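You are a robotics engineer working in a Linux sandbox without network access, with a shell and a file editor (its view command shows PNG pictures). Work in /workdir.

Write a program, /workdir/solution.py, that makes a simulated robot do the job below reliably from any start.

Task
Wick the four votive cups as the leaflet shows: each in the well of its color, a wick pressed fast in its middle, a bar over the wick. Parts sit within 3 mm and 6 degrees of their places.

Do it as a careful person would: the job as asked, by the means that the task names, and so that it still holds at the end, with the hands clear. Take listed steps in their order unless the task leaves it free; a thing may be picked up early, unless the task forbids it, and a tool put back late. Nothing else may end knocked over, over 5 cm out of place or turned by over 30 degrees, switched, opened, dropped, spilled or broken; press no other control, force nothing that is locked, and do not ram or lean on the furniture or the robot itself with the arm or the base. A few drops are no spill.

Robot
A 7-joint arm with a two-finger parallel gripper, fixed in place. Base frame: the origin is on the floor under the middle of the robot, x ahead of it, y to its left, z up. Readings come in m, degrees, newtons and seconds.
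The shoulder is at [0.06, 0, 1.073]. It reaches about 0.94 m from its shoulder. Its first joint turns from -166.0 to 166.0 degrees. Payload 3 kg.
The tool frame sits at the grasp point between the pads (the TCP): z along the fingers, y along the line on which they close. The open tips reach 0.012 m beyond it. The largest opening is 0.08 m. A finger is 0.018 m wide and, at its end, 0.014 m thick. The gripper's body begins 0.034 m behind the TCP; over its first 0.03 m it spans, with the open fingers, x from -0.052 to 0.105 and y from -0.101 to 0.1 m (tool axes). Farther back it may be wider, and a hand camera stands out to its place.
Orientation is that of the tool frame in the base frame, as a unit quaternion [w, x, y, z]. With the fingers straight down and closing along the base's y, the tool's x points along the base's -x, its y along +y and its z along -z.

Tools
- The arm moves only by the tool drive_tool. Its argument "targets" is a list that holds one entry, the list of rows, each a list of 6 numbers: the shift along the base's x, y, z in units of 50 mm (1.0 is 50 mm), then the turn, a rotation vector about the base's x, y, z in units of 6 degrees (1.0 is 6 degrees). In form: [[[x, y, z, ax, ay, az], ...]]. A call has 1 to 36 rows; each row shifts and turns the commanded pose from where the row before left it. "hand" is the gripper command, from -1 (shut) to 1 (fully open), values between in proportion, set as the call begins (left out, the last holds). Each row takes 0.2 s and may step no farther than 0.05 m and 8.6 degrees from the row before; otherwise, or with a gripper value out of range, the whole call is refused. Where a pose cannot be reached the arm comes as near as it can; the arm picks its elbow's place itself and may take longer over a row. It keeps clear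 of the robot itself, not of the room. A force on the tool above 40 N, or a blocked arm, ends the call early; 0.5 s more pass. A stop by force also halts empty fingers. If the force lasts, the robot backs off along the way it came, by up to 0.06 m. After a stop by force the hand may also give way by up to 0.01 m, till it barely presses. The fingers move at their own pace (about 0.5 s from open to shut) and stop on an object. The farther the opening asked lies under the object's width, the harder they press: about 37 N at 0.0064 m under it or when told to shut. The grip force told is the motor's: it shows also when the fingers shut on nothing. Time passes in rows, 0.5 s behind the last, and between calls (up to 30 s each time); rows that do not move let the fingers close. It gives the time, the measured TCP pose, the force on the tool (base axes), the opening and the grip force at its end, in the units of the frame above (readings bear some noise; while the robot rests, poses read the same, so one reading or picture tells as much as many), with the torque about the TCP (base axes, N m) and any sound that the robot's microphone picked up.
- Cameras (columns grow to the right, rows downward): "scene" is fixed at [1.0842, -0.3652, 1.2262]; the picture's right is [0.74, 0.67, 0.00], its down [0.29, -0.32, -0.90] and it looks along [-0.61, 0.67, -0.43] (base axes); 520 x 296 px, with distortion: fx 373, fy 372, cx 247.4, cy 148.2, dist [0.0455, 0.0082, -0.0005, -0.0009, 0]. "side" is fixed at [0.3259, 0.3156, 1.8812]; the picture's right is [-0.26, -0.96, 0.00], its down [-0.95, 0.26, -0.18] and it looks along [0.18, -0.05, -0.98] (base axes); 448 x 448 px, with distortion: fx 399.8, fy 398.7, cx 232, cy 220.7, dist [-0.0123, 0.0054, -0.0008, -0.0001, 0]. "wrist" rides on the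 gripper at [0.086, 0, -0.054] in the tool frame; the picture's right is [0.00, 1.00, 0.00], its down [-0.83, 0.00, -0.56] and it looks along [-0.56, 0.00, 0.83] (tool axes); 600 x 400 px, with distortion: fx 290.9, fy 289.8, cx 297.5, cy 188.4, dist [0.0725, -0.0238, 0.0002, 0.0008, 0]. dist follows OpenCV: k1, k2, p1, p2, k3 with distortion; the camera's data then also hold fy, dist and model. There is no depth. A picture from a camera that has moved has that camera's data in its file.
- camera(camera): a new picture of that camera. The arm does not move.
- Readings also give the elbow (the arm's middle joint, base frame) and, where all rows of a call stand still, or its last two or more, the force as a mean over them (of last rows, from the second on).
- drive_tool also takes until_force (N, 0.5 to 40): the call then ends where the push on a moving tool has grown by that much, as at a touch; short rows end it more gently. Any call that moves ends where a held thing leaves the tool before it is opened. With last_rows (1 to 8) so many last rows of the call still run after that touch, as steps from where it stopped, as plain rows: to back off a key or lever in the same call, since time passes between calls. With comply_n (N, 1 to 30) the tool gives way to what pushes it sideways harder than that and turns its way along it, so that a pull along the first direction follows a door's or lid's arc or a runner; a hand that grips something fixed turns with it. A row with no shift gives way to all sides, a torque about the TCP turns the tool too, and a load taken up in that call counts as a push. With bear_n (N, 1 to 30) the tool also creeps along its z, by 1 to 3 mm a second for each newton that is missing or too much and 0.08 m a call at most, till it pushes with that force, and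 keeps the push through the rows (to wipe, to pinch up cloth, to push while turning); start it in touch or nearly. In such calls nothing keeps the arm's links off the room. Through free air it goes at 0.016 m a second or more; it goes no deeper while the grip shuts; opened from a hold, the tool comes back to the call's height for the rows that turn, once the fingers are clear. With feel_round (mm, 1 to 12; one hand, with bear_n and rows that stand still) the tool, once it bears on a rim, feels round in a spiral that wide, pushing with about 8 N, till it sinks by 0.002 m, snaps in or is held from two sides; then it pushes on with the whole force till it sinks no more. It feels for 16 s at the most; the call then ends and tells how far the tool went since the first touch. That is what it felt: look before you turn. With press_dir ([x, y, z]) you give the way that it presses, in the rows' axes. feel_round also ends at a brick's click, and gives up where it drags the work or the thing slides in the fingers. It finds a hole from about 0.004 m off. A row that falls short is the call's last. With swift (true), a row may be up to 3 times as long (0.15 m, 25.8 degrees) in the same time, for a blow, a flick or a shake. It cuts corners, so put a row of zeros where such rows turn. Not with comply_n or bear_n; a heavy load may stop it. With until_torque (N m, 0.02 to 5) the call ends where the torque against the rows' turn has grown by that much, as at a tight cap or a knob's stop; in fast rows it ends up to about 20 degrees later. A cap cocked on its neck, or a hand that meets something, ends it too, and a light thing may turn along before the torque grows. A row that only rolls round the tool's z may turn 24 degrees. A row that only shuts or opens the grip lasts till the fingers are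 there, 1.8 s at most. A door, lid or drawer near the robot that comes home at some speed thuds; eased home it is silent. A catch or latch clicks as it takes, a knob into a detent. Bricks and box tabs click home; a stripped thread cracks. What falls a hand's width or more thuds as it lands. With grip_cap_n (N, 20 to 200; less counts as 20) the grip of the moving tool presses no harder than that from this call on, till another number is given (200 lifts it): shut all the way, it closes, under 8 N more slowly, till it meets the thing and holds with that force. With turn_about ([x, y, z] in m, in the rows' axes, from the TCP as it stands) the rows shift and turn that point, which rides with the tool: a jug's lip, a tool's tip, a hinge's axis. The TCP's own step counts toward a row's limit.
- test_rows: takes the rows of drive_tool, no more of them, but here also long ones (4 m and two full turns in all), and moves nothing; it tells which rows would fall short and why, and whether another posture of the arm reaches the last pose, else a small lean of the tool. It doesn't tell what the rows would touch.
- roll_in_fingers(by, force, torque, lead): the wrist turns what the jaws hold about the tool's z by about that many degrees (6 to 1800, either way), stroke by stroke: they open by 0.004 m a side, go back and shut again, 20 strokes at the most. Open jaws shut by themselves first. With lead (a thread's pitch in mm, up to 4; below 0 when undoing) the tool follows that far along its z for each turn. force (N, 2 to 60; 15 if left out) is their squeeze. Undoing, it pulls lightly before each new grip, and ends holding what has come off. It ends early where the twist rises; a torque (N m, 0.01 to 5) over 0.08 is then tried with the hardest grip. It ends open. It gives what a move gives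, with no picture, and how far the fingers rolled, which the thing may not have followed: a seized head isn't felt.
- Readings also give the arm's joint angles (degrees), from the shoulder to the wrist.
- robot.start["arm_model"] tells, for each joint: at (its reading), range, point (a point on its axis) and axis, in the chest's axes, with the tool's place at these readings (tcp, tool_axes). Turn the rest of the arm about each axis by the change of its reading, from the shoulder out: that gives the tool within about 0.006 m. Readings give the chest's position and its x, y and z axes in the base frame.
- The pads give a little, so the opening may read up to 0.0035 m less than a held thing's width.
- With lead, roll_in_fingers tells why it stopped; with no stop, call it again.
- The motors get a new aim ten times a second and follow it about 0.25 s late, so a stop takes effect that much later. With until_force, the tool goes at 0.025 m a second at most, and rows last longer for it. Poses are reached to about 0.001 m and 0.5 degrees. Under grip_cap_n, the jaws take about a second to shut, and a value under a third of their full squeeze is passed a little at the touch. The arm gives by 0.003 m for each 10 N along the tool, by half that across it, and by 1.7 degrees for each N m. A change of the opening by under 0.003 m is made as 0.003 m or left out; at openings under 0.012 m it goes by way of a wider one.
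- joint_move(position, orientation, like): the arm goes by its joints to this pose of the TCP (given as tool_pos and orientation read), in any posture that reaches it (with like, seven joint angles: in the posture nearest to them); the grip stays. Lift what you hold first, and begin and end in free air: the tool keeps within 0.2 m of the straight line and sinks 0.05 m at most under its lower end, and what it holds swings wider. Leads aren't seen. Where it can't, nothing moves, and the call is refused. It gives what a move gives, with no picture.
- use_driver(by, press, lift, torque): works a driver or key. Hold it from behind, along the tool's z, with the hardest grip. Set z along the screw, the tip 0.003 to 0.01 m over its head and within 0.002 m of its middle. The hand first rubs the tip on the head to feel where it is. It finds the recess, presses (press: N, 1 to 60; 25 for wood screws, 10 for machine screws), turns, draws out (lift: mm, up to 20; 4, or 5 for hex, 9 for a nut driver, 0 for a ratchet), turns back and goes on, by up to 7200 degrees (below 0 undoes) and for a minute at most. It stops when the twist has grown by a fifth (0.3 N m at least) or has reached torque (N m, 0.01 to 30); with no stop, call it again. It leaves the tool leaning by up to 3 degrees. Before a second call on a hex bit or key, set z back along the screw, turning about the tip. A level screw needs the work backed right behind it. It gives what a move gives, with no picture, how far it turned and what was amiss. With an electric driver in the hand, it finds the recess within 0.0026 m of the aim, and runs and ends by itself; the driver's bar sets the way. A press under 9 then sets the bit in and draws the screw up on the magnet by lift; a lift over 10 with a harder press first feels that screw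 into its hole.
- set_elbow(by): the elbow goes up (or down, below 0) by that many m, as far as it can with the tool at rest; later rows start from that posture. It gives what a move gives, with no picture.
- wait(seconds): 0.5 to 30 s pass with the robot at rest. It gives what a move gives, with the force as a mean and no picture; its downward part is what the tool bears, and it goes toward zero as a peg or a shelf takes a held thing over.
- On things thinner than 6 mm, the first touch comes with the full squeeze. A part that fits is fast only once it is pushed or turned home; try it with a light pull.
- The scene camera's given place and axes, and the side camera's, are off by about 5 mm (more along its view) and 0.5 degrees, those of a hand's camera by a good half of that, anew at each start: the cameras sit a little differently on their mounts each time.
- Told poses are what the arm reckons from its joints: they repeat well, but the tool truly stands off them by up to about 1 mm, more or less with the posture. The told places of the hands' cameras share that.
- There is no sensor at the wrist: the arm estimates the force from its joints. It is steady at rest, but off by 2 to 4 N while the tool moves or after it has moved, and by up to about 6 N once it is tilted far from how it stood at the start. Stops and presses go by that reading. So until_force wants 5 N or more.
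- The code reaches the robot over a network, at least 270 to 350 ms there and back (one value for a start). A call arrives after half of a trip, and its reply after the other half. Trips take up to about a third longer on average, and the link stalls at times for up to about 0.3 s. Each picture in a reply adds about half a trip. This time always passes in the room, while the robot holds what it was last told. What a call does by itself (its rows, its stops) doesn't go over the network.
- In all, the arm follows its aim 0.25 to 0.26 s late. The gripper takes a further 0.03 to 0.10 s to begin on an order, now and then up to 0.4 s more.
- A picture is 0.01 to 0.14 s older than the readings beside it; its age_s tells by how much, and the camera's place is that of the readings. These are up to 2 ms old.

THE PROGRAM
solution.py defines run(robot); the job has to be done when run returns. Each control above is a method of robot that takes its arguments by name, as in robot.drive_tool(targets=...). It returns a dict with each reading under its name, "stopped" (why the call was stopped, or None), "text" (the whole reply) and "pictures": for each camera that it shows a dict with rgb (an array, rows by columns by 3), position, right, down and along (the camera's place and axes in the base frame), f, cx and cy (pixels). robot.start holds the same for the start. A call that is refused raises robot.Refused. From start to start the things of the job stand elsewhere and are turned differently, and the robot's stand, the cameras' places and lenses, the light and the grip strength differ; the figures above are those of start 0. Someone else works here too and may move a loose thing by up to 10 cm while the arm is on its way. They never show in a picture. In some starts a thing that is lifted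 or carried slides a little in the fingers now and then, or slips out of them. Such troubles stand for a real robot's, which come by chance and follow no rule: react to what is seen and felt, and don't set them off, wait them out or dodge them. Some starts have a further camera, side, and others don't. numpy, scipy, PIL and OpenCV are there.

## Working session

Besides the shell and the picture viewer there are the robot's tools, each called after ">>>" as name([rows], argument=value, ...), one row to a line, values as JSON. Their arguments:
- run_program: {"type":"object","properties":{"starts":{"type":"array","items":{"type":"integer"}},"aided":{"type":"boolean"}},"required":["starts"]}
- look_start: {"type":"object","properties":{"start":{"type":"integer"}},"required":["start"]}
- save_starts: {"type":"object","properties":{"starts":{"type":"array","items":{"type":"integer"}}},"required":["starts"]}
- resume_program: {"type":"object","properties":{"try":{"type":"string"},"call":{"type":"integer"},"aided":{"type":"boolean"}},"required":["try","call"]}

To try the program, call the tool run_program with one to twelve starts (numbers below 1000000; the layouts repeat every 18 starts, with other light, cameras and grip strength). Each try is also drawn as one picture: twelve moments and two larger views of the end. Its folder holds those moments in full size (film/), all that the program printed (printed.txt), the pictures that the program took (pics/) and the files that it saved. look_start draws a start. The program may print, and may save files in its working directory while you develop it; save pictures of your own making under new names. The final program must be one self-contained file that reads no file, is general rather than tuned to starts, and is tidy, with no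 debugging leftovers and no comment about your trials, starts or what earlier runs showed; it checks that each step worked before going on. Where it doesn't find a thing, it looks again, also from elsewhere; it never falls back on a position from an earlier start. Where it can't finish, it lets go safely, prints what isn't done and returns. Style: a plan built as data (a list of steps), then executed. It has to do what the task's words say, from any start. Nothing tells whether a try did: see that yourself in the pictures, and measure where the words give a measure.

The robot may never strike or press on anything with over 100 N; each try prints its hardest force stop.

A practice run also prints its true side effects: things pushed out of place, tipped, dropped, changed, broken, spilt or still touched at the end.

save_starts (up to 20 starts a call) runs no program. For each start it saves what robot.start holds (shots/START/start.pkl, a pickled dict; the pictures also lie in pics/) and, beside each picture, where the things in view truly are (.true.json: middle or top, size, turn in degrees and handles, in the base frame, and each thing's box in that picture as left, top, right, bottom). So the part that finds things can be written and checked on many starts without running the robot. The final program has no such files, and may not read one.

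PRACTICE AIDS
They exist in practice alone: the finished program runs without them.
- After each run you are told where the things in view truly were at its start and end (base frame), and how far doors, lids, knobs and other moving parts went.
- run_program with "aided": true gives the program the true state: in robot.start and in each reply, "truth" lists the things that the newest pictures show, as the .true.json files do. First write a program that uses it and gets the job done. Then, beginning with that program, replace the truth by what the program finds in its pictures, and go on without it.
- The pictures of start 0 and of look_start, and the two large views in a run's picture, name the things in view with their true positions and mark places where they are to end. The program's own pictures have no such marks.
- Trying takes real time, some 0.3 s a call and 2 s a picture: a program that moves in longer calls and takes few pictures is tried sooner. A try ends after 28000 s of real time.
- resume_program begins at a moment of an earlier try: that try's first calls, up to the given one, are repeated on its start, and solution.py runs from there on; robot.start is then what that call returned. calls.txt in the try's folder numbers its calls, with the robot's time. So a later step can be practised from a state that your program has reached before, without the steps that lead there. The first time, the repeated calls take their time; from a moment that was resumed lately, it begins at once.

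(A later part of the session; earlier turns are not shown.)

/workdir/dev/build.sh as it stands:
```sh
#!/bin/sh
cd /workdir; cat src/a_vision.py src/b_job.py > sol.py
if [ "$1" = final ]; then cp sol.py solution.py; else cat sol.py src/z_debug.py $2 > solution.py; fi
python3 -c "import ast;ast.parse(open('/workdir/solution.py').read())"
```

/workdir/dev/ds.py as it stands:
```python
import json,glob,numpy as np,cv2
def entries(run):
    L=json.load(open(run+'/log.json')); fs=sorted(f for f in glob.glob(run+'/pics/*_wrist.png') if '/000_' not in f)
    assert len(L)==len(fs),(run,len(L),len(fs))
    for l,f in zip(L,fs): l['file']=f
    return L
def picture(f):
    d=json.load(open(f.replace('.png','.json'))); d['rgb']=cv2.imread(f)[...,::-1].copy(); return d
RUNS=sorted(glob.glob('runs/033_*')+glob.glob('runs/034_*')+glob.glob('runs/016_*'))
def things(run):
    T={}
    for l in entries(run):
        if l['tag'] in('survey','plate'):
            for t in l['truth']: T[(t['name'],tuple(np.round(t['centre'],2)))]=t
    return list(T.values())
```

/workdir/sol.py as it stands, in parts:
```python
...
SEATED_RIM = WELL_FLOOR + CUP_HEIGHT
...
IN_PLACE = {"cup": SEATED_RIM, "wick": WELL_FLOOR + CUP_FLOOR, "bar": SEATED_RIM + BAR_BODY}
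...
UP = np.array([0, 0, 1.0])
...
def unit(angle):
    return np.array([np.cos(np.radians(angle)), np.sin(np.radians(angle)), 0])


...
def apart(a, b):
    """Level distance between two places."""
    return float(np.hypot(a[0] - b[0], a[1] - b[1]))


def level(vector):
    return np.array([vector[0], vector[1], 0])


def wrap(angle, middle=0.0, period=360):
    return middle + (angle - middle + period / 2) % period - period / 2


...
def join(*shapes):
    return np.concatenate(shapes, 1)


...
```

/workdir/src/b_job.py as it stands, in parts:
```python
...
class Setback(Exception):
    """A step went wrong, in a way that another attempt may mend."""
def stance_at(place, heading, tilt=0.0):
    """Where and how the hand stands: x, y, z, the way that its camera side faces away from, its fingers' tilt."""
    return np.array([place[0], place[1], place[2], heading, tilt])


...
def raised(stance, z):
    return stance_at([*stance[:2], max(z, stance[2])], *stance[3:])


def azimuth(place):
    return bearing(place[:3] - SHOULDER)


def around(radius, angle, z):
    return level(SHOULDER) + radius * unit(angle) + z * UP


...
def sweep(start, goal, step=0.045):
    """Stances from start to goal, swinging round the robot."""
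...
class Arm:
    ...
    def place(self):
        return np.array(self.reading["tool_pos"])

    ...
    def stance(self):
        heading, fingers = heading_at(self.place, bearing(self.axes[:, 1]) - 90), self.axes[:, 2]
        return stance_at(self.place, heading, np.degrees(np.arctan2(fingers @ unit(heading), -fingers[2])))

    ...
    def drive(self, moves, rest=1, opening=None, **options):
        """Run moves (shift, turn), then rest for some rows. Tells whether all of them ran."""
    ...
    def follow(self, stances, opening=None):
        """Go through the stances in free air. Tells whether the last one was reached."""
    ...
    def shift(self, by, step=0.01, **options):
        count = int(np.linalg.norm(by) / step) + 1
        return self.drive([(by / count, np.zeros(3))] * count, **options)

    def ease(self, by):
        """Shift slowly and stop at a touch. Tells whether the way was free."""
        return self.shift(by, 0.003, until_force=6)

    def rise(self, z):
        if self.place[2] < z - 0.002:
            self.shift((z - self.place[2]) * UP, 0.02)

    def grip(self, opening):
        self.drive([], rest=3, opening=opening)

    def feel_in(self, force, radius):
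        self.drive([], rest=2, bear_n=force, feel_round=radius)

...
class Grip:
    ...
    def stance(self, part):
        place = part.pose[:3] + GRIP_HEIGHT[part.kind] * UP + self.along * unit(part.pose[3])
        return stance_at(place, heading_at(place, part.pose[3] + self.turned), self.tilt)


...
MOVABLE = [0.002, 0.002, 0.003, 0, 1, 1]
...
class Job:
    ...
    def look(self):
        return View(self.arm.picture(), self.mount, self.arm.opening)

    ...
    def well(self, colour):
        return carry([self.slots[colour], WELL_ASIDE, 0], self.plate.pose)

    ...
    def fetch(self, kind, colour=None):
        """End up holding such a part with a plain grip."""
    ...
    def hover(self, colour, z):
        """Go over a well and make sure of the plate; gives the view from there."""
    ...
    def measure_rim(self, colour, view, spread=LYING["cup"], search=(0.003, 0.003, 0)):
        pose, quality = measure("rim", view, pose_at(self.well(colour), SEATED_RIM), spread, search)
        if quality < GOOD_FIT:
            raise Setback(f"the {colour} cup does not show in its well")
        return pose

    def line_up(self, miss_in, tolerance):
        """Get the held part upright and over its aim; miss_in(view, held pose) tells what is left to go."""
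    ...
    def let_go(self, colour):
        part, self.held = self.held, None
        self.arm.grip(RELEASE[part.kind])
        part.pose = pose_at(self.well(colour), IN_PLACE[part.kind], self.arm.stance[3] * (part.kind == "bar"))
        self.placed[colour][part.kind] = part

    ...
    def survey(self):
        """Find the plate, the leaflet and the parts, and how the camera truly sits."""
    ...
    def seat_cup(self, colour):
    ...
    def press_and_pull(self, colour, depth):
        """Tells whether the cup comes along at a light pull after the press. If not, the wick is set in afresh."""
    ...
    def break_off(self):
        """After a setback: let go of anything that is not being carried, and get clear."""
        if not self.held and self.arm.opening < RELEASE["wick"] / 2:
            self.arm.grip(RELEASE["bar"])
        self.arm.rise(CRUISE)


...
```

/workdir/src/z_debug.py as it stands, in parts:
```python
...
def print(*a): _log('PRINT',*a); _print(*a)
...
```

```bash
cd /workdir && for s in 76 80 74 83 84 88; do echo $s; grep -h "press_and_pull ->" runs/038_start$s/out.txt | awk '{printf "%s ",substr($NF,1,1)}'; echo; grep -E "END|PROBE|STOP|wick_offset ->" runs/038_start$s/out.txt | cut -c1-170; done
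```

```text
76
T F F F F T F T T 
 112.6 #54   STOP stopped in row 9: the force on the tool changed by as much as was asked; the commanded pose now lies on the row's line, as far along as the tool got [] 
 238.1 #130   < wick_offset -> [ 0.0006 -0.      0.    ]
 365.7 #203   < wick_offset -> [-0.     -0.0001  0.    ]
 417.8 #232     STOP stopped in row 1: the force on the tool passed its limit at 40 N (the readings are from after the stop); the commanded pose is now the measured one [
 439.9 #246   < wick_offset -> [ 0.0009 -0.0006  0.    ]
 495.0 #282   < wick_offset -> [0.0011 0.0003 0.    ]
 527.5 #299   < wick_offset -> [ 0.0006 -0.0002  0.    ]
 574.8 #325   < wick_offset -> [-0.     -0.0002  0.    ]
 619.3 #350   < wick_offset -> [ 0.0009 -0.0006  0.    ]
 702.6 #394   < wick_offset -> [0.0011 0.0003 0.    ]
 749.0 #424 END white cup [-0.118, 0.664, 0.778] 0 wick [-0.118, 0.664, 0.796] 0 bar [-0.117, 0.664, 0.806] 0
 788.3 #441 PROBE white False 46 74
 808.2 #448 END green cup [-0.031, 0.664, 0.778] 0 wick [-0.031, 0.664, 0.795] 0 bar [-0.031, 0.664, 0.806] 0
 848.2 #465 PROBE green False 46 73
 869.6 #472 END blue cup [0.054, 0.666, 0.778] 0 wick [0.055, 0.665, 0.795] 0 bar [0.055, 0.666, 0.806] 0
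 911.4 #489 PROBE blue True 46 46
 927.8 #496 END red cup [0.14, 0.668, 0.778] 0 wick [0.141, 0.668, 0.795] 0 bar [0.141, 0.668, 0.806] 0
 969.2 #513 PROBE red False 46 73
80
F F F F F F F F F F F F F F F F F F F T T T F F F F T 
 111.0 #49   STOP stopped in row 9: the force on the tool changed by as much as was asked; the commanded pose now lies on the row's line, as far along as the tool got [] 
 643.9 #351   < wick_offset -> [ 0.0001 -0.0002  0.    ]
 719.6 #393   < wick_offset -> [-0.0002 -0.0001  0.    ]
 742.0 #404     STOP stopped in row 8: the force on the tool changed by as much as was asked; the commanded pose now lies on the row's line, as far along as the tool got 
 796.8 #438   < wick_offset -> [-0.0008 -0.0006  0.    ]
 954.2 #527   < wick_offset -> [-0.0005 -0.0002  0.    ]
 981.3 #542   < wick_offset -> [ 0.     -0.0003  0.    ]
1025.9 #569   < wick_offset -> [-0.0004  0.0001  0.    ]
1069.6 #595   < wick_offset -> [-0.0008 -0.0005  0.    ]
1108.3 #618   < wick_offset -> [-0.0004 -0.      0.    ]
1155.4 #649 END white cup [-0.046, 0.547, 0.778] 0 wick [-0.046, 0.547, 0.796] 0 bar [-0.046, 0.547, 0.806] 0
1195.0 #666 PROBE white True 46 46
1214.8 #673 END green cup [0.026, 0.592, 0.778] 0 wick [0.026, 0.592, 0.796] 0 bar [0.026, 0.592, 0.806] 0
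1255.1 #690 PROBE green False 46 73
1277.7 #697 END blue cup [0.1, 0.638, 0.778] 0 wick [0.099, 0.637, 0.795] 0 bar [0.099, 0.637, 0.806] 0
1321.4 #714 PROBE blue True 46 46
1341.2 #721 END red cup [0.173, 0.683, 0.778] 0 wick [0.173, 0.683, 0.795] 0 bar [0.172, 0.683, 0.806] 0
1382.7 #738 PROBE red False 46 73
74
T T F F F T T 
 232.4 #132   < wick_offset -> [ 0.0005 -0.      0.    ]
 281.9 #162   < wick_offset -> [-0.0002 -0.0006  0.    ]
 387.2 #225   < wick_offset -> [ 0.0012 -0.0002  0.    ]
 439.2 #257   < wick_offset -> [0.0007 0.0011 0.    ]
 465.9 #272   < wick_offset -> [ 0.0005 -0.      0.    ]
 512.2 #301   < wick_offset -> [-0.0001 -0.0005  0.    ]
 528.6 #314   STOP stopped in row 16: the force on the tool changed by as much as was asked; the commanded pose now lies on the row's line, as far along as the tool got [
 558.6 #333   < wick_offset -> [ 0.0012 -0.0003  0.    ]
 599.9 #361   < wick_offset -> [0.0007 0.0011 0.    ]
 649.6 #396 END white cup [0.415, 0.663, 0.778] 0 wick [0.415, 0.663, 0.795] 0 bar [0.416, 0.663, 0.806] 0
 688.6 #413 PROBE white False 46 73
 708.4 #420 END green cup [0.35, 0.605, 0.778] 0 wick [0.35, 0.605, 0.796] 0 bar [0.35, 0.604, 0.806] 0
 751.9 #437 PROBE green False 46 74
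 761.5 #440 STOP stopped in row 7: the force on the tool changed by as much as was asked; the commanded pose now lies on the row's line, as far along as the tool got [] [
 770.5 #444 END blue cup [0.285, 0.548, 0.778] 0 wick [0.286, 0.548, 0.795] 0 bar [0.286, 0.548, 0.806] 0
 810.2 #461 PROBE blue False 46 74
 827.2 #468 END red cup [0.22, 0.493, 0.778] 0 wick [0.22, 0.494, 0.795] 0 bar [0.221, 0.494, 0.806] 0
 869.2 #485 PROBE red False 46 73
83
F T F F F T T F F F F F T 
 256.4 #144   < wick_offset -> [ 0.0001 -0.0006  0.    ]
 362.8 #207   < wick_offset -> [-0.0007  0.      0.    ]
 411.1 #237   < wick_offset -> [-0.0008 -0.0003  0.    ]
 554.8 #321   < wick_offset -> [-0.0001 -0.0012  0.    ]
 581.2 #336   < wick_offset -> [ 0.0001 -0.0004  0.    ]
 598.0 #349   STOP stopped in row 15: the force on the tool changed by as much as was asked; the commanded pose now lies on the row's line, as far along as the tool got [
 625.2 #364   STOP stopped in row 3: the held thing left the tool; the commanded pose is now the measured one ['stopped in row 3: the held thing left the tool; the comman
 662.8 #385   < wick_offset -> [-0.0008  0.      0.    ]
 704.5 #411   < wick_offset -> [-0.0009 -0.0003  0.    ]
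 749.1 #441   < wick_offset -> [-0.0001 -0.0011  0.    ]
 764.1 #452   STOP stopped in row 16: the force on the tool changed by as much as was asked; the commanded pose now lies on the row's line, as far along as the tool got [
 799.1 #476 END white cup [0.001, 0.596, 0.778] 0 wick [0.001, 0.596, 0.795] 0 bar [0.0, 0.596, 0.806] 0
 839.3 #493 PROBE white True 46 46
 849.5 #496 STOP stopped in row 8: the force on the tool changed by as much as was asked; the commanded pose now lies on the row's line, as far along as the tool got [] [
 857.6 #500 END green cup [0.087, 0.589, 0.778] 0 wick [0.086, 0.588, 0.795] 0 bar [0.086, 0.589, 0.806] 0
 895.7 #517 PROBE green False 46 74
 912.0 #524 END blue cup [0.172, 0.579, 0.778] 0 wick [0.171, 0.578, 0.795] 0 bar [0.171, 0.578, 0.806] 0
 953.3 #541 PROBE blue False 46 73
 973.3 #548 END red cup [0.257, 0.57, 0.778] 0 wick [0.257, 0.569, 0.796] 0 bar [0.256, 0.57, 0.806] 0
 993.9 #555   STOP stopped in row 8: the force on the tool changed by as much as was asked; the commanded pose now lies on the row's line, as far along as the tool got []
1017.2 #565 PROBE red False 46 73
84
T F F F T F F F F T T 
  83.5 #36       STOP stopped in row 3: the force on the tool changed by as much as was asked; the commanded pose now lies on the row's line, as far along as the tool got
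 226.4 #114   STOP stopped in row 9: the force on the tool changed by as much as was asked; the commanded pose now lies on the row's line, as far along as the tool got []
 280.8 #147   < wick_offset -> [-0.0007 -0.0003  0.    ]
 388.0 #210   < wick_offset -> [-0.0005  0.0005  0.    ]
 511.9 #283   < wick_offset -> [-0.0003  0.0003  0.    ]
 529.8 #293   STOP stopped in row 5: the held thing left the tool; the commanded pose is now the measured one ['stopped in row 5: the held thing left the tool; the comman
 582.0 #326   < wick_offset -> [ 0.0005 -0.0001  0.    ]
 608.0 #341   < wick_offset -> [-0.0008 -0.0004  0.    ]
 648.2 #366   < wick_offset -> [-0.0004  0.0005  0.    ]
 695.3 #398   < wick_offset -> [-0.0002  0.0003  0.    ]
 712.0 #411   STOP stopped in row 16: the force on the tool changed by as much as was asked; the commanded pose now lies on the row's line, as far along as the tool got [
 745.4 #430   < wick_offset -> [ 0.0006 -0.      0.    ]
 756.4 #437   STOP stopped in row 15: the force on the tool changed by as much as was asked; the commanded pose now lies on the row's line, as far along as the tool got [
 794.0 #461 END white cup [0.003, 0.747, 0.778] 0 wick [0.003, 0.747, 0.795] 0 bar [0.002, 0.747, 0.806] 0
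 835.0 #478 PROBE white False 46 73
 854.7 #485 END green cup [0.02, 0.663, 0.778] 0 wick [0.019, 0.664, 0.796] 0 bar [0.02, 0.663, 0.806] 0
 869.5 #491   STOP stopped in row 12: the held thing left the tool; the commanded pose is now the measured one ['heard: thud', 'stopped in row 12: the held thing left the
88
T T F T T 
 102.0 #51   STOP stopped in row 9: the force on the tool changed by as much as was asked; the commanded pose now lies on the row's line, as far along as the tool got [] 
 247.7 #137   < wick_offset -> [ 0.0006 -0.0011  0.    ]
 300.9 #169   < wick_offset -> [0.0005 0.0007 0.    ]
 330.1 #186     STOP stopped in row 2: the force on the tool passed its limit at 40 N (the readings are from after the stop); the commanded pose is now the measured one [
 368.2 #209   < wick_offset -> [-0.0003  0.      0.    ]
 416.6 #239   < wick_offset -> [ 0.0008 -0.0006  0.    ]
 442.2 #254   < wick_offset -> [ 0.0006 -0.0008  0.    ]
 476.2 #272   STOP stopped in row 6: the held thing left the tool; the commanded pose is now the measured one ['heard: thud', 'stopped in row 6: the held thing left the t
 507.3 #290   < wick_offset -> [0.0005 0.0008 0.    ]
 555.3 #317   < wick_offset -> [-0.0002  0.0001  0.    ]
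 597.4 #342   < wick_offset -> [ 0.0008 -0.0007  0.    ]
 649.1 #377 END white cup [-0.088, 0.69, 0.778] 0 wick [-0.088, 0.689, 0.795] 0 bar [-0.088, 0.689, 0.806] 0
 689.9 #394 PROBE white False 46 73
 707.9 #401 END green cup [-0.008, 0.662, 0.778] 0 wick [-0.007, 0.663, 0.795] 0 bar [-0.007, 0.662, 0.806] 0
 726.7 #408   STOP stopped in row 8: the force on the tool changed by as much as was asked; the commanded pose now lies on the row's line, as far along as the tool got []
 748.7 #418 PROBE green False 46 73
 766.6 #425 END blue cup [0.074, 0.632, 0.778] 0 wick [0.073, 0.632, 0.796] 0 bar [0.073, 0.633, 0.806] 0
 785.4 #432   STOP stopped in row 8: the force on the tool changed by as much as was asked; the commanded pose now lies on the row's line, as far along as the tool got []
 806.7 #442 PROBE blue True 46 46
 825.2 #449 END red cup [0.154, 0.603, 0.778] 0 wick [0.155, 0.602, 0.795] 0 bar [0.154, 0.603, 0.811] 180
    cu=_tn(c,a.place); w=_tn('wick',a.place); ok=abs(cu['tilt']-w['tilt'])<6; res.append(ok); _log('PROBE',c,ok,cu['tilt'],w['tilt'])
```

```bash
cd /workdir; ls runs | tr '\n' ' '
```

```text
002_start3 003_start3 004_start3 005_start3 006_start3 007_start3 008_start3 009_start3 010_start3 011_start3 012_start3 013_start3 014_start3 015_start20 015_start21 016_start20 016_start21 017_start20 018_start20 019_start20 020_start3 021_start3 022_start3 023_start3 024_start3 025_start3 026_start21 027_start21 028_start21 029_start21 030_start3 031_start21 032_start3 033_start36 033_start37 033_start38 033_start40 033_start41 033_start42 033_start43 033_start44 033_start45 034_start46 034_start47 034_start48 034_start49 034_start50 034_start51 034_start52 034_start53 035_start54 035_start58 035_start59 035_start68 036_start58 037_start72 037_start76 037_start77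 037_start80 037_start85 037_start86 038_start74 038_start76 038_start80 038_start83 038_start84 038_start88 
```

```bash
cd /workdir && cat > dev/exp8.py <<'EOF'


# ---- bench: ways of pressing, judged by tipping
def _tn(name,p):
    ts=sorted((t for t in _S['truth'] if name in t['name']),key=lambda t:apart(t['centre'],p)); return ts[0] if ts else None
Z3=np.zeros(3)
def setup(robot,c='green'):
    j=Job(robot); a=j.arm; j.survey()
    for _ in range(3):
        try: j.seat_cup(c); break
        except Setback as e: print(e); j.break_off()
    j.fetch('wick'); j.hover(c,0.89)
    wick=j.line_up(lambda view,wick:j.measure_rim(c,view)[:3]-wick[:3],0.0012)
    a.shift((IN_PLACE['wick']+0.016-wick[2])*UP,0.01); a.ease(-0.013*UP); j.let_go(c)
    return j,a,level(j.well(c))
def tipping(j,a,c,w,tilt=46):
    a.drive([(w+0.83*UP-a.place,Z3)],rest=2,opening=0.072); a.shift(w+0.802*UP-a.place,0.01); a.grip(0)
    s0=a.stance; s1=raised(s0,0.90); az=azimuth(s0); s2=stance_at(around(0.55,az,0.95),s0[3],-tilt if abs(wrap(s0[3]-az))<100 else tilt)
    way=sweep(s0,raised(s0,0.82),0.006)+sweep(raised(s0,0.82),s1,0.03)+sweep(s1,s2); a.follow(way); j.look()
    cu=_tn(c,a.place); wk=_tn('wick',a.place); ok=abs(cu['tilt']-wk['tilt'])<4
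    if a.opening<0.04: raise Setback('lost')
    a.follow(sweep(s2,s1)+sweep(s1,raised(s0,0.818),0.02)); a.shift(level(s0[:3]-a.place)); a.ease((s0[2]-0.001-a.place[2])*UP)
    if a.place[2]>s0[2]+0.003: a.feel_in(10,4)
    a.grip(0.066); a.shift(w+0.825*UP-a.place,0.01); 
    return ok,cu['tilt'],wk['tilt']
def rearm(j,a,w):
    a.grip(0.02); a.shift(w+0.825*UP-a.place,0.01); a.grip(0)
    if a.opening<0.0012: raise Setback('no wick')
    a.drive([(np.array(x),Z3) for x in([0.003,0,0],[-0.006,0,0],[0.003,0,0],UP*0.01,UP*0.012)]); a.shift(w+0.828*UP-a.place,0.005); a.grip(0.016)
def top(j,a,w,depth=None,force=None,step=0.0003):
    side=0.007*unit(a.stance[3]+90)
    a.shift(w+0.855*UP-a.place,0.01); a.drive([(side,Z3)],rest=3,opening=0); a.shift(w+side+0.8465*UP-a.place,0.004); f0=a.reading['force'][2]
    if force: a.shift(-0.02*UP,0.001,until_force=force)
    else: a.shift((0.845-depth-a.place[2])*UP,step,rest=2)
    r=(round(a.reading['force'][2]-f0,1),round(a.place[2],4)); a.shift(0.012*UP,0.004); a.grip(0.03); return r
def trial(j,a,c,w,m):
    info=None
    if m[0]=='pull':
        for n in range(6):
            if j.press_and_pull(c,0.002): break
        else: return None
        info=n
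        if m[1]=='lower':
            h=j.measure_rim(c,j.look(),MOVABLE,(0.001,0.001,0.007))[2]-SEATED_RIM; a.shift(-(h-0.0005)*UP,0.0005)
        a.grip(0.016)
    if m[0]=='press':
        a.shift(w+0.825*UP-a.place); a.grip(0); f0=a.reading['force'][2]; a.shift(-m[1]*UP,0.0003,rest=2); info=round(a.reading['force'][2]-f0,1); a.grip(0.016)
    if m[0]=='top': info=top(j,a,w,depth=m[1])
    if m[0]=='topf': info=top(j,a,w,force=m[1])
    return info,*tipping(j,a,c,w)
MODES=[('pull','open'),('press',0.002),('top',0.002),('pull','lower'),('press',0.004),('top',0.004),('topf',10),('none',0),('press',0.001),('top',0.001)]
def _run(robot):
    j,a,w=setup(robot); out=open('trials.txt','w')
    for i in range(40):
        m=MODES[i%len(MODES)]; rearm(j,a,w); out.write(_json.dumps([m,trial(j,a,'green',w,m)],default=lambda x:bool(x))+'\n'); out.flush()
    a.rise(1.0); a.follow(sweep(a.stance,stance_at(around(0.5,azimuth(a.place),1.1),a.stance[3],0)))
EOF
sh dev/build.sh x dev/exp8.py
```

```text
(no output)
```

>>> run_program(starts=[74,76,80,86,72], aided=true)

```text
start 74: the program ran to its end; ended at 841 s after 442 calls; force stops 0; side effects: none; picture: runs/039_start74/film.png
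truly, at the start (base frame, m): pouring plate middle [0.31, 0.586, 0.75], turned -139.0 degrees; white votive cup middle [0.185, 0.658, 0.766], turned -85.0 degrees; votive wick middle [0.48, 0.448, 0.777], turned 171.0 degrees; centering bar middle [0.407, 0.47, 0.747], turned 150.0 degrees; green votive cup middle [0.11, 0.576, 0.766], turned 19.0 degrees; votive wick middle [0.541, 0.441, 0.777], turned 87.0 degrees; centering bar middle [0.617, 0.508, 0.747], turned -142.0 degrees; blue votive cup middle [0.028, 0.644, 0.766], turned 163.0 degrees; votive wick middle [0.721, 0.342, 0.777], turned -60.0 degrees; centering bar middle [0.67, 0.463, 0.747], turned -103.0 degrees; red votive cup middle [0.109, 0.736, 0.766], turned 79.0 degrees; votive wick middle [0.693, 0.29, 0.777], turned -7.0 degrees; centering bar middle [0.518, 0.128, 0.747], turned 28.0 degrees
truly, at the end (base frame, m): pouring plate middle [0.309, 0.586, 0.75], turned -139.0 degrees; white votive cup middle [0.185, 0.658, 0.766], turned -85.0 degrees; votive wick middle [0.378, 0.457, 0.747], turned -162.0 degrees; centering bar middle [0.42, 0.445, 0.748], turned 137.0 degrees; green votive cup middle [0.359, 0.481, 0.768], turned 37.0 degrees; votive wick middle [0.541, 0.441, 0.777], turned 87.0 degrees; centering bar middle [0.617, 0.508, 0.747], turned -142.0 degrees; blue votive cup middle [0.028, 0.644, 0.766], turned 163.0 degrees; votive wick middle [0.721, 0.342, 0.777], turned -60.0 degrees; centering bar middle [0.67, 0.463, 0.747], turned -103.0 degrees; red votive cup middle [0.109, 0.736, 0.766], turned 79.0 degrees; votive wick middle [0.693, 0.29, 0.777], turned -7.0 degrees; centering bar middle [0.518, 0.128, 0.747], turned 28.0 degrees; leaflet middle [0.562, 0.796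, 0.873], turned -46.0 degrees
ne 1387, in run
    try: _run(_R(robot))
         ~~~~^^^^^^^^^^^
  File "solution.py", line 1444, in _run
    m=MODES[i%len(MODES)]; rearm(j,a,w); out.write(_json.dumps([m,trial(j,a,'green',w,m)],default=lambda x:bool(x))+'\n'); out.flush()
                                                                  ~~~~~^^^^^^^^^^^^^^^^^
  File "solution.py", line 1439, in trial
    return info,*tipping(j,a,c,w)
                 ~~~~~~~^^^^^^^^^
  File "solution.py", line 1410, in tipping
    if a.opening<0.04: raise Setback('lost')
                       ^^^^^^^^^^^^^^^^^^^^^
<run_path>.Setback: lost

start 76: the program ran to its end; ended at 1965 s after 1032 calls; force stops 0; side effects: none; picture: runs/039_start76/film.png
truly, at the start (base frame, m): pouring plate middle [0.012, 0.654, 0.75], turned 1.0 degrees; white votive cup middle [-0.153, 0.51, 0.766], turned 112.0 degrees; votive wick middle [0.274, 0.728, 0.777], turned 17.0 degrees; centering bar middle [0.361, 0.532, 0.747], turned 109.0 degrees; green votive cup middle [0.261, 0.593, 0.766], turned -113.0 degrees; votive wick middle [0.299, 0.528, 0.777], turned -14.0 degrees; centering bar middle [0.389, 0.724, 0.747], turned 25.0 degrees; blue votive cup middle [-0.056, 0.419, 0.766], turned 61.0 degrees; votive wick middle [0.439, 0.579, 0.777], turned 26.0 degrees; centering bar middle [0.433, 0.412, 0.747], turned 128.0 degrees; red votive cup middle [0.1, 0.507, 0.766], turned -19.0 degrees; votive wick middle [0.534, 0.517, 0.777], turned 75.0 degrees; centering bar middle [0.543, 0.405, 0.747], turned 93.0 degrees; sealed travel tin middle [-0.42, 0.49, 0.75], turned 0.0 degrees
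truly, at the end (base frame, m): pouring plate middle [0.012, 0.654, 0.75], turned 1.0 degrees; white votive cup middle [-0.153, 0.51, 0.766], turned 112.0 degrees; votive wick middle [0.274, 0.728, 0.777], turned 17.0 degrees; centering bar middle [0.361, 0.532, 0.747], turned 109.0 degrees; green votive cup middle [-0.031, 0.666, 0.778], turned 31.0 degrees; votive wick middle [-0.03, 0.666, 0.795], turned 36.0 degrees; centering bar middle [0.389, 0.724, 0.747], turned 25.0 degrees; blue votive cup middle [-0.056, 0.419, 0.766], turned 61.0 degrees; votive wick middle [0.439, 0.579, 0.777], turned 26.0 degrees; centering bar middle [0.433, 0.412, 0.747], turned 128.0 degrees; red votive cup middle [0.1, 0.507, 0.766], turned -19.0 degrees; votive wick middle [0.534, 0.517, 0.777], turned 75.0 degrees; centering bar middle [0.543, 0.405, 0.747], turned 93.0 degrees
truly, parts that move: blue mailer right inner wall turns from 90 (shut) to 0 (open) degrees: 0 at the start, 0 to 0 on the way, 0 at the end

start 80: the program ran to its end; ended at 217 s after 116 calls; force stops 0; side effects: none; picture: runs/039_start80/film.png
truly, at the start (base frame, m): pouring plate middle [0.07, 0.605, 0.75], turned 32.0 degrees; white votive cup middle [-0.237, 0.749, 0.766], turned 43.0 degrees; votive wick middle [0.256, 0.78, 0.777], turned -15.0 degrees; centering bar middle [0.282, 0.592, 0.747], turned 105.0 degrees; green votive cup middle [-0.187, 0.563, 0.766], turned -122.0 degrees; votive wick middle [0.312, 0.759, 0.777], turned -26.0 degrees; centering bar middle [0.319, 0.481, 0.747], turned 119.0 degrees; blue votive cup middle [-0.305, 0.489, 0.766], turned 6.0 degrees; votive wick middle [0.389, 0.803, 0.777], turned -4.0 degrees; centering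 bar middle [0.366, 0.565, 0.747], turned -38.0 degrees; red votive cup middle [-0.272, 0.654, 0.766], turned 6.0 degrees; votive wick middle [0.365, 0.705, 0.777], turned -20.0 degrees; centering bar middle [0.463, 0.595, 0.747], turned -104.0 degrees
truly, at the end (base frame, m): pouring plate middle [0.069, 0.605, 0.75], turned 32.0 degrees; white votive cup middle [-0.237, 0.749, 0.766], turned 43.0 degrees; votive wick middle [0.256, 0.78, 0.777], turned -15.0 degrees; centering bar middle [0.282, 0.592, 0.747], turned 105.0 degrees; green votive cup middle [0.027, 0.593, 0.778], turned -117.0 degrees; votive wick middle [0.312, 0.759, 0.777], turned -26.0 degrees; centering bar middle [0.319, 0.481, 0.747], turned 119.0 degrees; blue votive cup middle [-0.305, 0.489, 0.766], turned 6.0 degrees; votive wick middle [0.389, 0.803, 0.777], turned -4.0 degrees; centering bar middle [0.366, 0.565, 0.747], turned -38.0 degrees; red votive cup middle [-0.272, 0.654, 0.766], turned 6.0 degrees; votive wick middle [0.028, 0.592, 0.795], turned 65.0 degrees; centering bar middle [0.463, 0.595, 0.747], turned -104.0 degrees; leaflet middle [0.106, 0.929, 0.873], turned -2.0 degrees
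ne 1387, in run
    try: _run(_R(robot))
         ~~~~^^^^^^^^^^^
  File "solution.py", line 1444, in _run
    m=MODES[i%len(MODES)]; rearm(j,a,w); out.write(_json.dumps([m,trial(j,a,'green',w,m)],default=lambda x:bool(x))+'\n'); out.flush()
                                                                  ~~~~~^^^^^^^^^^^^^^^^^
  File "solution.py", line 1439, in trial
    return info,*tipping(j,a,c,w)
                 ~~~~~~~^^^^^^^^^
  File "solution.py", line 1410, in tipping
    if a.opening<0.04: raise Setback('lost')
                       ^^^^^^^^^^^^^^^^^^^^^
<run_path>.Setback: lost

start 86: the program ran to its end; ended at 443 s after 240 calls; force stops 0; side effects: none; picture: runs/039_start86/film.png
truly, at the start (base frame, m): pouring plate middle [0.314, 0.509, 0.75], turned -94.0 degrees; white votive cup middle [0.055, 0.381, 0.766], turned -141.0 degrees; votive wick middle [0.479, 0.561, 0.777], turned -14.0 degrees; centering bar middle [0.466, 0.478, 0.747], turned -43.0 degrees; green votive cup middle [0.126, 0.502, 0.766], turned -54.0 degrees; votive wick middle [0.518, 0.601, 0.777], turned -11.0 degrees; centering bar middle [0.593, 0.514, 0.747], turned 83.0 degrees; blue votive cup middle [-0.115, 0.622, 0.766], turned 120.0 degrees; votive wick middle [0.607, 0.696, 0.777], turned -14.0 degrees; centering bar middle [0.548, 0.409, 0.747], turned 85.0 degrees; red votive cup middle [-0.06, 0.371, 0.766], turned -66.0 degrees; votive wick middle [0.718, 0.456, 0.777], turned 4.0 degrees; centering bar middle [0.639, 0.372, 0.747], turned 51.0 degrees
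truly, at the end (base frame, m): pouring plate middle [0.314, 0.509, 0.75], turned -94.0 degrees; white votive cup middle [0.055, 0.381, 0.766], turned -141.0 degrees; votive wick middle [0.344, 0.554, 0.799], turned -58.0 degrees; centering bar middle [0.466, 0.478, 0.747], turned -43.0 degrees; green votive cup middle [0.329, 0.552, 0.778], turned -130.0 degrees; votive wick middle [0.518, 0.601, 0.777], turned -11.0 degrees; centering bar middle [0.593, 0.514, 0.747], turned 83.0 degrees; blue votive cup middle [-0.115, 0.622, 0.766], turned 120.0 degrees; votive wick middle [0.607, 0.696, 0.777], turned -14.0 degrees; centering bar middle [0.548, 0.409, 0.747], turned 85.0 degrees; red votive cup middle [-0.06, 0.371, 0.766], turned -66.0 degrees; votive wick middle [0.718, 0.456, 0.777], turned 4.0 degrees; centering bar middle [0.639, 0.372, 0.747], turned 51.0 degrees; leaflet middle [0.368, 0.865, 0.873], turned 0.0 degrees
truly, parts that move: blue mailer right inner wall turns from 90 (shut) to 0 (open) degrees: 0 at the start, 0 to 0 on the way, 0 at the end
Traceback (most recent call last):
  File "solution.py", line 1387, in run
    try: _run(_R(robot))
         ~~~~^^^^^^^^^^^
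  File "solution.py", line 1444, in _run
    m=MODES[i%len(MODES)]; rearm(j,a,w); out.write(_json.dumps([m,trial(j,a,'green',w,m)],default=lambda x:bool(x))+'\n'); out.flush()
                           ~~~~~^^^^^^^
  File "solution.py", line 1417, in rearm
    if a.opening<0.0012: raise Setback('no wick')
                         ^^^^^^^^^^^^^^^^^^^^^^^^
<run_path>.Setback: no wick

start 72: the program ran to its end; ended at 2046 s after 1095 calls; force stops 0; side effects: none; picture: runs/039_start72/film.png
truly, at the start (base frame, m): pouring plate middle [0.602, 0.407, 0.75], turned 94.0 degrees; white votive cup middle [0.293, 0.68, 0.766], turned 23.0 degrees; votive wick middle [0.762, 0.277, 0.777], turned -44.0 degrees; centering bar middle [0.657, 0.154, 0.747], turned 17.0 degrees; green votive cup middle [0.422, 0.274, 0.766], turned -146.0 degrees; votive wick middle [0.798, 0.257, 0.777], turned -55.0 degrees; centering bar middle [0.862, 0.343, 0.747], turned 164.0 degrees; blue votive cup middle [0.44, 0.625, 0.766], turned -111.0 degrees; votive wick middle [0.838, 0.134, 0.777], turned -11.0 degrees; centering bar middle [0.725, 0.007, 0.747], turned 51.0 degrees; red votive cup middle [0.284, 0.474, 0.766], turned -29.0 degrees; votive wick middle [0.801, 0.091, 0.777], turned -57.0 degrees; centering bar middle [0.689, 0.107, 0.747], turned 54.0 degrees
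truly, at the end (base frame, m): pouring plate middle [0.602, 0.407, 0.75], turned 94.0 degrees; white votive cup middle [0.293, 0.68, 0.766], turned 23.0 degrees; votive wick middle [0.762, 0.277, 0.777], turned -44.0 degrees; centering bar middle [0.657, 0.154, 0.747], turned 17.0 degrees; green votive cup middle [0.592, 0.363, 0.778], turned -177.0 degrees; votive wick middle [0.798, 0.257, 0.777], turned -55.0 degrees; centering bar middle [0.862, 0.343, 0.747], turned 164.0 degrees; blue votive cup middle [0.44, 0.625, 0.766], turned -111.0 degrees; votive wick middle [0.593, 0.365, 0.795], turned 3.0 degrees; centering bar middle [0.725, 0.007, 0.747], turned 51.0 degrees; red votive cup middle [0.284, 0.474, 0.766], turned -29.0 degrees; votive wick middle [0.801, 0.091, 0.777], turned -57.0 degrees; centering bar middle [0.689, 0.107, 0.747], turned 54.0 degrees
truly, parts that move: blue mailer right inner wall turns from 90 (shut) to 0 (open) degrees: 0 at the start, 0 to 0 on the way, 0 at the end
```

```bash
cd /workdir && cat > dev/tr.py <<'EOF'
import sys,glob,json,collections
D=collections.defaultdict(lambda:collections.defaultdict(list))
for f in sorted(glob.glob(f'runs/{sys.argv[1]}_*/trials.txt')):
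    for l in open(f):
        m,r=json.loads(l); D[tuple(m)][f.split('/')[1][9:]].append(r)
for m,v in D.items():
    al=[r for x in v.values() for r in x if r]
    print(m,'%d/%d'%(sum(r[1] for r in al),len(al)),' | '.join(k+': '+' '.join('-' if r is None else ('T' if r[1] else 'f')+str(r[0][0] if isinstance(r[0],list) else r[0]) for r in x) for k,x in v.items()))
EOF
python3 dev/tr.py 039
```

```text
('pull', 'open') 11/12 72: f2 T4 T0 T2 | 74: T0 T0 | 76: T5 T0 T0 T1 | 80: T2 | 86: T1
('press', 0.002) 4/11 72: T3.1 f4.3 f3.3 T2.1 | 74: T3.3 f3.8 | 76: f3.3 f3.7 f4.2 f3.9 | 86: T4.1
('top', 0.002) 6/11 72: f4.1 T4.4 T6.1 T5.2 | 74: f2.5 f2.4 | 76: T4.0 f5.0 f5.5 T3.5 | 86: T3.2
('pull', 'lower') 5/9 72: T4 - f1 T0 | 74: f0 T0 | 76: f0 T1 T0 - | 86: f0
('press', 0.004) 5/11 72: T3.7 T8.2 T7.8 f3.7 | 74: T7.2 f8.2 | 76: f8.5 f7.5 f8.1 f7.9 | 86: T8.4
('top', 0.004) 1/11 72: f0.5 f7.3 f0.4 T7.3 | 74: f1.8 f7.2 | 76: f0.3 f-0.2 f2.3 f8.0 | 86: f1.0
('topf', 10) 0/11 72: f2.1 f1.8 f1.3 f1.8 | 74: f1.1 f2.2 | 76: f2.8 f3.2 f1.6 f1.3 | 86: f3.2
('none', 0) 0/9 72: fNone fNone fNone fNone | 74: fNone | 76: fNone fNone fNone fNone
('press', 0.001) 3/9 72: f1.9 f2.2 f-0.9 T0.8 | 74: T2.2 | 76: f2.2 T2.1 f0.5 f1.9
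('top', 0.001) 9/9 72: T1.9 T4.4 T3.1 T3.2 | 74: T2.2 | 76: T3.3 T2.6 T5.1 T2.0
```

```bash
cd /workdir && for r in runs/037_* runs/038_* runs/039_*; do echo $r $(stat -c %y $r/pics/000_wrist.png | cut -c12-19) $(stat -c %y $r/out.txt | cut -c12-19) $(tail -1 $r/calls.txt) $(ls $r/pics/*.png | wc -l); done; ls -l --time-style=full-iso runs/039_start76/pics/*.png | awk '{print substr($7,1,8),$9}' | sed -n '3p;10p;30p;60p;90p;120p;150p'
```

```text
runs/037_start72 00:00:00 00:35:51 554 965.8 s drive_tool 186
runs/037_start76 00:00:00 00:11:02 10 19.4 s camera 8
runs/037_start77 00:00:00 00:15:23 118 220.1 s camera 47
runs/037_start80 00:00:00 01:27:10 1646 2930.7 s drive_tool 491
runs/037_start85 00:00:00 00:29:54 469 855.7 s drive_tool 182
runs/037_start86 00:00:00 00:29:31 435 750.6 s drive_tool 154
runs/038_start74 00:00:00 01:56:33 490 883.9 s drive_tool 156
runs/038_start76 00:00:00 01:59:06 518 984.9 s drive_tool 163
runs/038_start80 00:00:00 02:10:34 743 1397.4 s drive_tool 218
runs/038_start83 00:00:00 02:01:05 570 1030.3 s drive_tool 178
runs/038_start84 00:00:00 01:56:56 491 869.5 s drive_tool 164
runs/038_start88 00:00:00 01:55:24 466 865.7 s camera 149
runs/039_start72 00:00:00 03:06:50 1095 2045.5 s drive_tool 137
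runs/039_start74 00:00:00 02:35:24 442 841.1 s camera 56
runs/039_start76 00:00:00 03:03:49 1032 1965.2 s drive_tool 120
runs/039_start80 00:00:00 02:18:44 116 217.0 s camera 35
runs/039_start86 00:00:00 02:23:40 240 442.9 s drive_tool 48
00:00:00 runs/039_start76/pics/000_wrist.png
00:00:00 runs/039_start76/pics/018_wrist.png
00:00:00 runs/039_start76/pics/099_wrist.png
00:00:00 runs/039_start76/pics/363_wrist.png
00:00:00 runs/039_start76/pics/756_wrist.png
00:00:00 runs/039_start76/pics/987_wrist.png
```

```bash
cd /workdir && tail -32 runs/038_start88/out.txt | head -12 | cut -c1-200; grep -B3 -A22 "#272" runs/038_start88/out.txt | cut -c1-200;  python3 - <<'EOF'
import sys; sys.path[:0]=['dev','.']
from ds import *
E={l['n']:l for l in entries('runs/038_start88')}
print([n for n in E if 270<n<300 or n>440])
EOF
```

```text
 711.0 #403 m bar q0.94 d [ 0.7  0.6  0.7 -0.  -0.   0.2] tool [-0.9  0.  46.7] err [-0.4 -0.5  0.7] tilt 0
 719.7 #406 > set_down
 719.7 #406   = free_spot -> <bar  [ 0.1765  0.4347  0.754  79.5765] s0.90 m0>
 726.7 #408   STOP stopped in row 8: the force on the tool changed by as much as was asked; the commanded pose now lies on the row's line, as far along as the tool got [] [0.1759, 0.4353, 0.7633] [-0.
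 748.7 #418 PROBE green False 46 73
 751.8 #419 = free_spot -> <cup green [-0.195   0.4417  0.792  24.1229] s0.90 m0>
 766.6 #425 m plate q0.89 d [ 0.  -0.2  0.   0.   0.   0. ] tool [ 11.3  43.4 125.4] err [-0.7 -1.2  0.2] tilt 0
 766.6 #425 END blue cup [0.074, 0.632, 0.778] 0 wick [0.073, 0.632, 0.796] 0 bar [0.073, 0.633, 0.806] 0
 769.4 #427 m bar q0.98 d [-0.   0.1  0.8 -0.  -0.   0.1] tool [-0.6  0.3 46.1] err [-0.2 -1.3  0.8] tilt 0
 778.3 #430 > set_down
 778.3 #430   = free_spot -> <bar  [ 0.3188  0.5079  0.754  44.4684] s0.90 m0>
 785.4 #432   STOP stopped in row 8: the force on the tool changed by as much as was asked; the commanded pose now lies on the row's line, as far along as the tool got [] [0.3189, 0.5084, 0.7602] [1.4
 470.3 #269     m bar q0.99 d [ 0.   0.3  0.2 -0.   0.   0. ] tool [-0.9 -0.4  6. ] err [ 0.  -0.2  0.2] tilt 0
 470.3 #269   < approach -> True
 474.0 #271   = pick_up <bar  [  0.34     0.4308   0.754  115.9671] s0.92 m0> <g 0 t0 a0 w0.016> -> True
 476.2 #272   STOP stopped in row 6: the held thing left the tool; the commanded pose is now the measured one ['heard: thud', 'stopped in row 6: the held thing left the tool; the commanded pose is now
 476.2 #272 PRINT bar on the green cup: the bar slipped out of the fingers
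 477.8 #273 > lay_bar green
 477.8 #273   > search [ 0.3172  0.5172  0.754  18.      0.      0.    ]
 480.9 #275     stock + <bar  [  0.3627   0.3816   0.754  116.    ] s0.77 m0> -
 480.9 #275   > approach <bar  [ 0.4205  0.4286  0.754  90.    ] s0.92 m0> <g 0 t0 a0 w0.016>
 485.2 #277     m bar q0.99 d [ 0.1  0.  -0.  -0.7  0.   0. ] tool [ -0.3   1.1 105.5] err [-0.  -0.4 -0. ] tilt 0
 488.2 #279     m bar q0.94 d [-0.   0.1  0.1 -0.   0.   0. ] tool [-1.1 -0.1 40.8] err [-0.1 -0.3  0.1] tilt 0
 493.6 #282     m bar q0.97 d [-0.1  0.1  0.3 -0.1  0.   0. ] tool [ 0.7 -0.6  4.4] err [-0.1 -0.2  0.3] tilt 0
 493.6 #282   < approach -> True
 497.3 #284   = pick_up <bar  [ 0.4199  0.4288  0.754  89.1872] s0.92 m0> <g 0 t0 a0 w0.016> -> True
 502.4 #286   m plate q0.93 d [ 0.  -0.1 -0.  -0.   0.   0. ] tool [ 11.9 -42.4 125.1] err [-0.4 -1.   0.2] tilt 0
 502.4 #286   > wick_offset green
 504.6 #288     m rim q0.93 d [ 0.4  0.2  0.1  0.   0.1 -0.1] tool [-1.5 40.5 68.1] err [-0.5 -1.   0.1] tilt 0
 507.3 #290     m rim q0.89 d [ 0.4  0.1  0.2  0.   0.1 -0.1] tool [ -0.9 -40.8  68.2] err [-0.4 -1.   0.2] tilt 0
 507.3 #290   < wick_offset -> [0.0005 0.0008 0.    ]
 510.8 #292   > line_up  0.0005
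 510.8 #293     m bar q0.96 d [ 0.1 -2.   1.6 -0.3  0.  -0.4] tool [ 1.3 -0.3  4.1] err [-0.1 -1.7  1.2] tilt 0
 510.8 #293     m bar q0.96 d [ 0.2 -1.7  1.3 -0.3 -0.   1.9] tool [ 1.  -0.3  4.4] err [-0.  -1.4  0.9] tilt 0
 510.8 #293     m bar q0.61 d [-0.1 -2.3 -0.7 -0.2  0.   1. ] tool [ 1.6 -0.3  6.5] err [-0.3 -2.  -1.1] tilt 0
 510.8 #293     m rim q0.75 d [ 0.6  0.   0.2  0.   0.  -0. ] tool [-0.5 -0.6 57.1] err [-0.2 -1.1  0.2] tilt 0
 512.7 #295     m bar q0.94 d [-0.4 -2.2  1.7 -0.2  0.1 -0.4] tool [ 1.4 -0.3  4.1] err [-0.8 -1.4  1.2] tilt 0
 512.7 #295     m bar q0.95 d [-0.2 -1.8  1.3 -0.2 -0.   1.8] tool [ 0.9 -0.3  4.6] err [-0.6 -1.   0.8] tilt 0
 512.7 #295     m bar q0.70 d [ 0.6  0.4 -0.2 -0.2 -0.1  0.2] tool [-1.4 -0.3  6.1] err [ 0.2  1.2 -0.7] tilt 0
[275, 277, 279, 282, 286, 288, 290, 293, 295, 297, 442, 449, 451, 466]
```

```bash
cd /workdir && grep -A34 "> lay_bar red" runs/038_start88/out.txt | head -36 | cut -c1-170; python3 - <<'EOF'
import sys; sys.path[:0]=['dev','.']
from ds import *
E=[l for l in entries('runs/038_start88') if 325<l['n']<362]
print([l['n'] for l in E])
ims=[cv2.resize(cv2.imread(l['file'])[100:400,150:450],None,fx=1.7,fy=1.7,interpolation=cv2.INTER_CUBIC) for l in E]
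cv2.imwrite('dev/o.png',np.vstack([np.hstack(ims[1:4]),np.hstack([ims[4],ims[7],ims[-1]])]))
EOF
```

```text
 571.4 #327 > lay_bar red
 571.4 #327   > approach <bar  [  0.3627   0.3816   0.754  116.    ] s0.77 m0> <g 0 t0 a0 w0.016>
 576.1 #329     m bar q0.90 d [ 0.7 -0.8  0.   0.2  0.   0. ] tool [  4.2  -1.5 105.5] err [ 2.2 -3.6  0. ] tilt 180
 579.0 #331     m bar q0.64 d [-0.7  1.5 -0.   0.3  0.   0. ] tool [-2.9 -0.4 40.6] err [ 1.5 -2.1 -0. ] tilt 180
 584.4 #334     m bar q0.55 d [ 0.7 -1.4  0.  -0.4  0.   0. ] tool [ 1.3 -0.3  6.2] err [ 2.2 -3.5  0. ] tilt 180
 584.4 #334   < approach -> True
 588.3 #336   = pick_up <bar  [  0.3652   0.3785   0.754  116.1191] s0.80 m0> <g 0 t0 a0 w0.016> -> True
 592.5 #338   m plate q0.96 d [-0.1 -0.1 -0.   0.   0.   0. ] tool  err [-0.7 -1.   0.1] tilt 0
 592.5 #338   > wick_offset red
 594.8 #340     m rim q0.94 d [-0.4 -0.8  0.   0.   0.1  0. ] tool [ 0.2 40.4 68.3] err [-0.6 -1.   0. ] tilt 0
 597.4 #342     m rim q0.90 d [-0.5 -0.7  0.2  0.   0.1 -0. ] tool [  0.7 -40.3  67.9] err [-0.8 -0.8  0.2] tilt 0
 597.4 #342   < wick_offset -> [ 0.0008 -0.0007  0.    ]
 601.0 #344   > line_up  0.0005
 601.0 #345     m bar q0.71 d [-0.7 -4.1 -4.6 -0.7 -0.2  0.5] tool [ 3.8 -0.4 10.1] err [-2.3 -6.5 -4.2] tilt 179
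 601.0 #345     m bar q0.64 d [-0.6 -3.7 -3.3 -0.6  0.2 -0.1] tool [ 3.4 -0.4  8.8] err [-2.2 -6.1 -2.9] tilt 179
 601.0 #345     m bar q0.72 d [ 1.3  1.1 -6.  -0.6 -0.1  0.6] tool [-1.8 -0.5 11.5] err [-0.3 -1.3 -5.6] tilt 179
 601.0 #345     m rim q0.93 d [-0.4 -0.7  0.2  0.   0.  -0.1] tool [ 0.2  0.1 56.7] err [-0.7 -0.9  0.2] tilt 0
 602.9 #347     m bar q0.80 d [ 0.9  1.7 -5.5 -0.   0.2 -0. ] tool [-1.7 -0.2 11.3] err [-0.5 -1.4 -7.5] tilt 177
 602.9 #347     m bar q0.71 d [-0.8 -3.6 -4.6 -0.5 -0.2 -0.3] tool [ 3.8 -0.4 10.1] err [-2.2 -6.7 -6.6] tilt 177
 602.9 #347     m bar q0.66 d [ 0.8  1.3 -5.8 -0.2  0.1 -1.5] tool [-1.3 -0.2 11.6] err [-0.6 -1.8 -7.8] tilt 177
 602.9 #347     m rim q0.94 d [-0.5 -0.7  0.2  0.   0.  -0.1] tool [ 2.8  0.5 57.5] err [-0.7 -0.9  0.2] tilt 0
 604.9 #349     m bar q0.78 d [ 1.3  1.8 -5.7 -0.5  0.1 -0.1] tool [-1.8 -0.4 11.5] err [ 0.  -2.1 -7.8] tilt 177
 604.9 #349     m bar q0.68 d [-0.7 -3.5 -4.7 -0.3  0.  -0.3] tool [ 3.8 -0.3 10.1] err [-2.  -7.4 -6.8] tilt 177
 604.9 #349     m bar q0.64 d [ 0.8  1.2 -6.3  0.2  0.4 -0.4] tool [-1.  -0.1 12. ] err [-0.5 -2.7 -8.4] tilt 177
 604.9 #349     m rim q0.90 d [-0.3 -0.7  0.1  0.   0.  -0.1] tool [ 1.2  1.2 57.5] err [-0.6 -0.9  0.1] tilt 0
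 606.9 #351     m bar q0.77 d [ 1.6  1.7 -5.6 -0.9 -0.3 -0.1] tool [-1.8 -0.6 11.5] err [-0.8 -1.2 -7.8] tilt 177
 606.9 #351     m bar q0.64 d [-0.7 -3.7 -4.5 -0.2 -0.1 -0.2] tool [ 3.9 -0.3 10. ] err [-3.1 -6.6 -6.7] tilt 177
 606.9 #351     m bar q0.62 d [ 0.6 -1.6 -3.4 -0.3  0.1 -0.3] tool [ 1.4 -0.8  9.1] err [-1.8 -4.5 -5.6] tilt 177
 606.9 #351     m rim q0.92 d [-0.4 -0.7  0.2  0.   0.  -0.1] tool [ 0.7  0.4 57.4] err [-0.7 -0.8  0.2] tilt 0
 608.8 #352   < line_up -> [ 0.1542  0.6018  0.8502 69.4057 -0.2617 -0.132 ]
 616.3 #355   > check_seat bar red
 618.5 #357     m plate q0.96 d [ 0.2 -0.2 -0.  -0.   0.   0. ] tool  err [-0.5 -1.2  0.1] tilt 0
 618.5 #357     m bar q0.70 d [ 0.5 -0.5  0.4 -0.5 -0.1 -0.1] tool [-0.1 -0.3 71.6] err [ 0.4 -0.8 -4.6] tilt 180
 618.5 #357   < check_seat -> 
 618.5 #357 > lay_bar red
 618.5 #357   > check_seat bar red
[327, 329, 331, 334, 338, 340, 342, 345, 347, 349, 351, 357, 359, 361]
```

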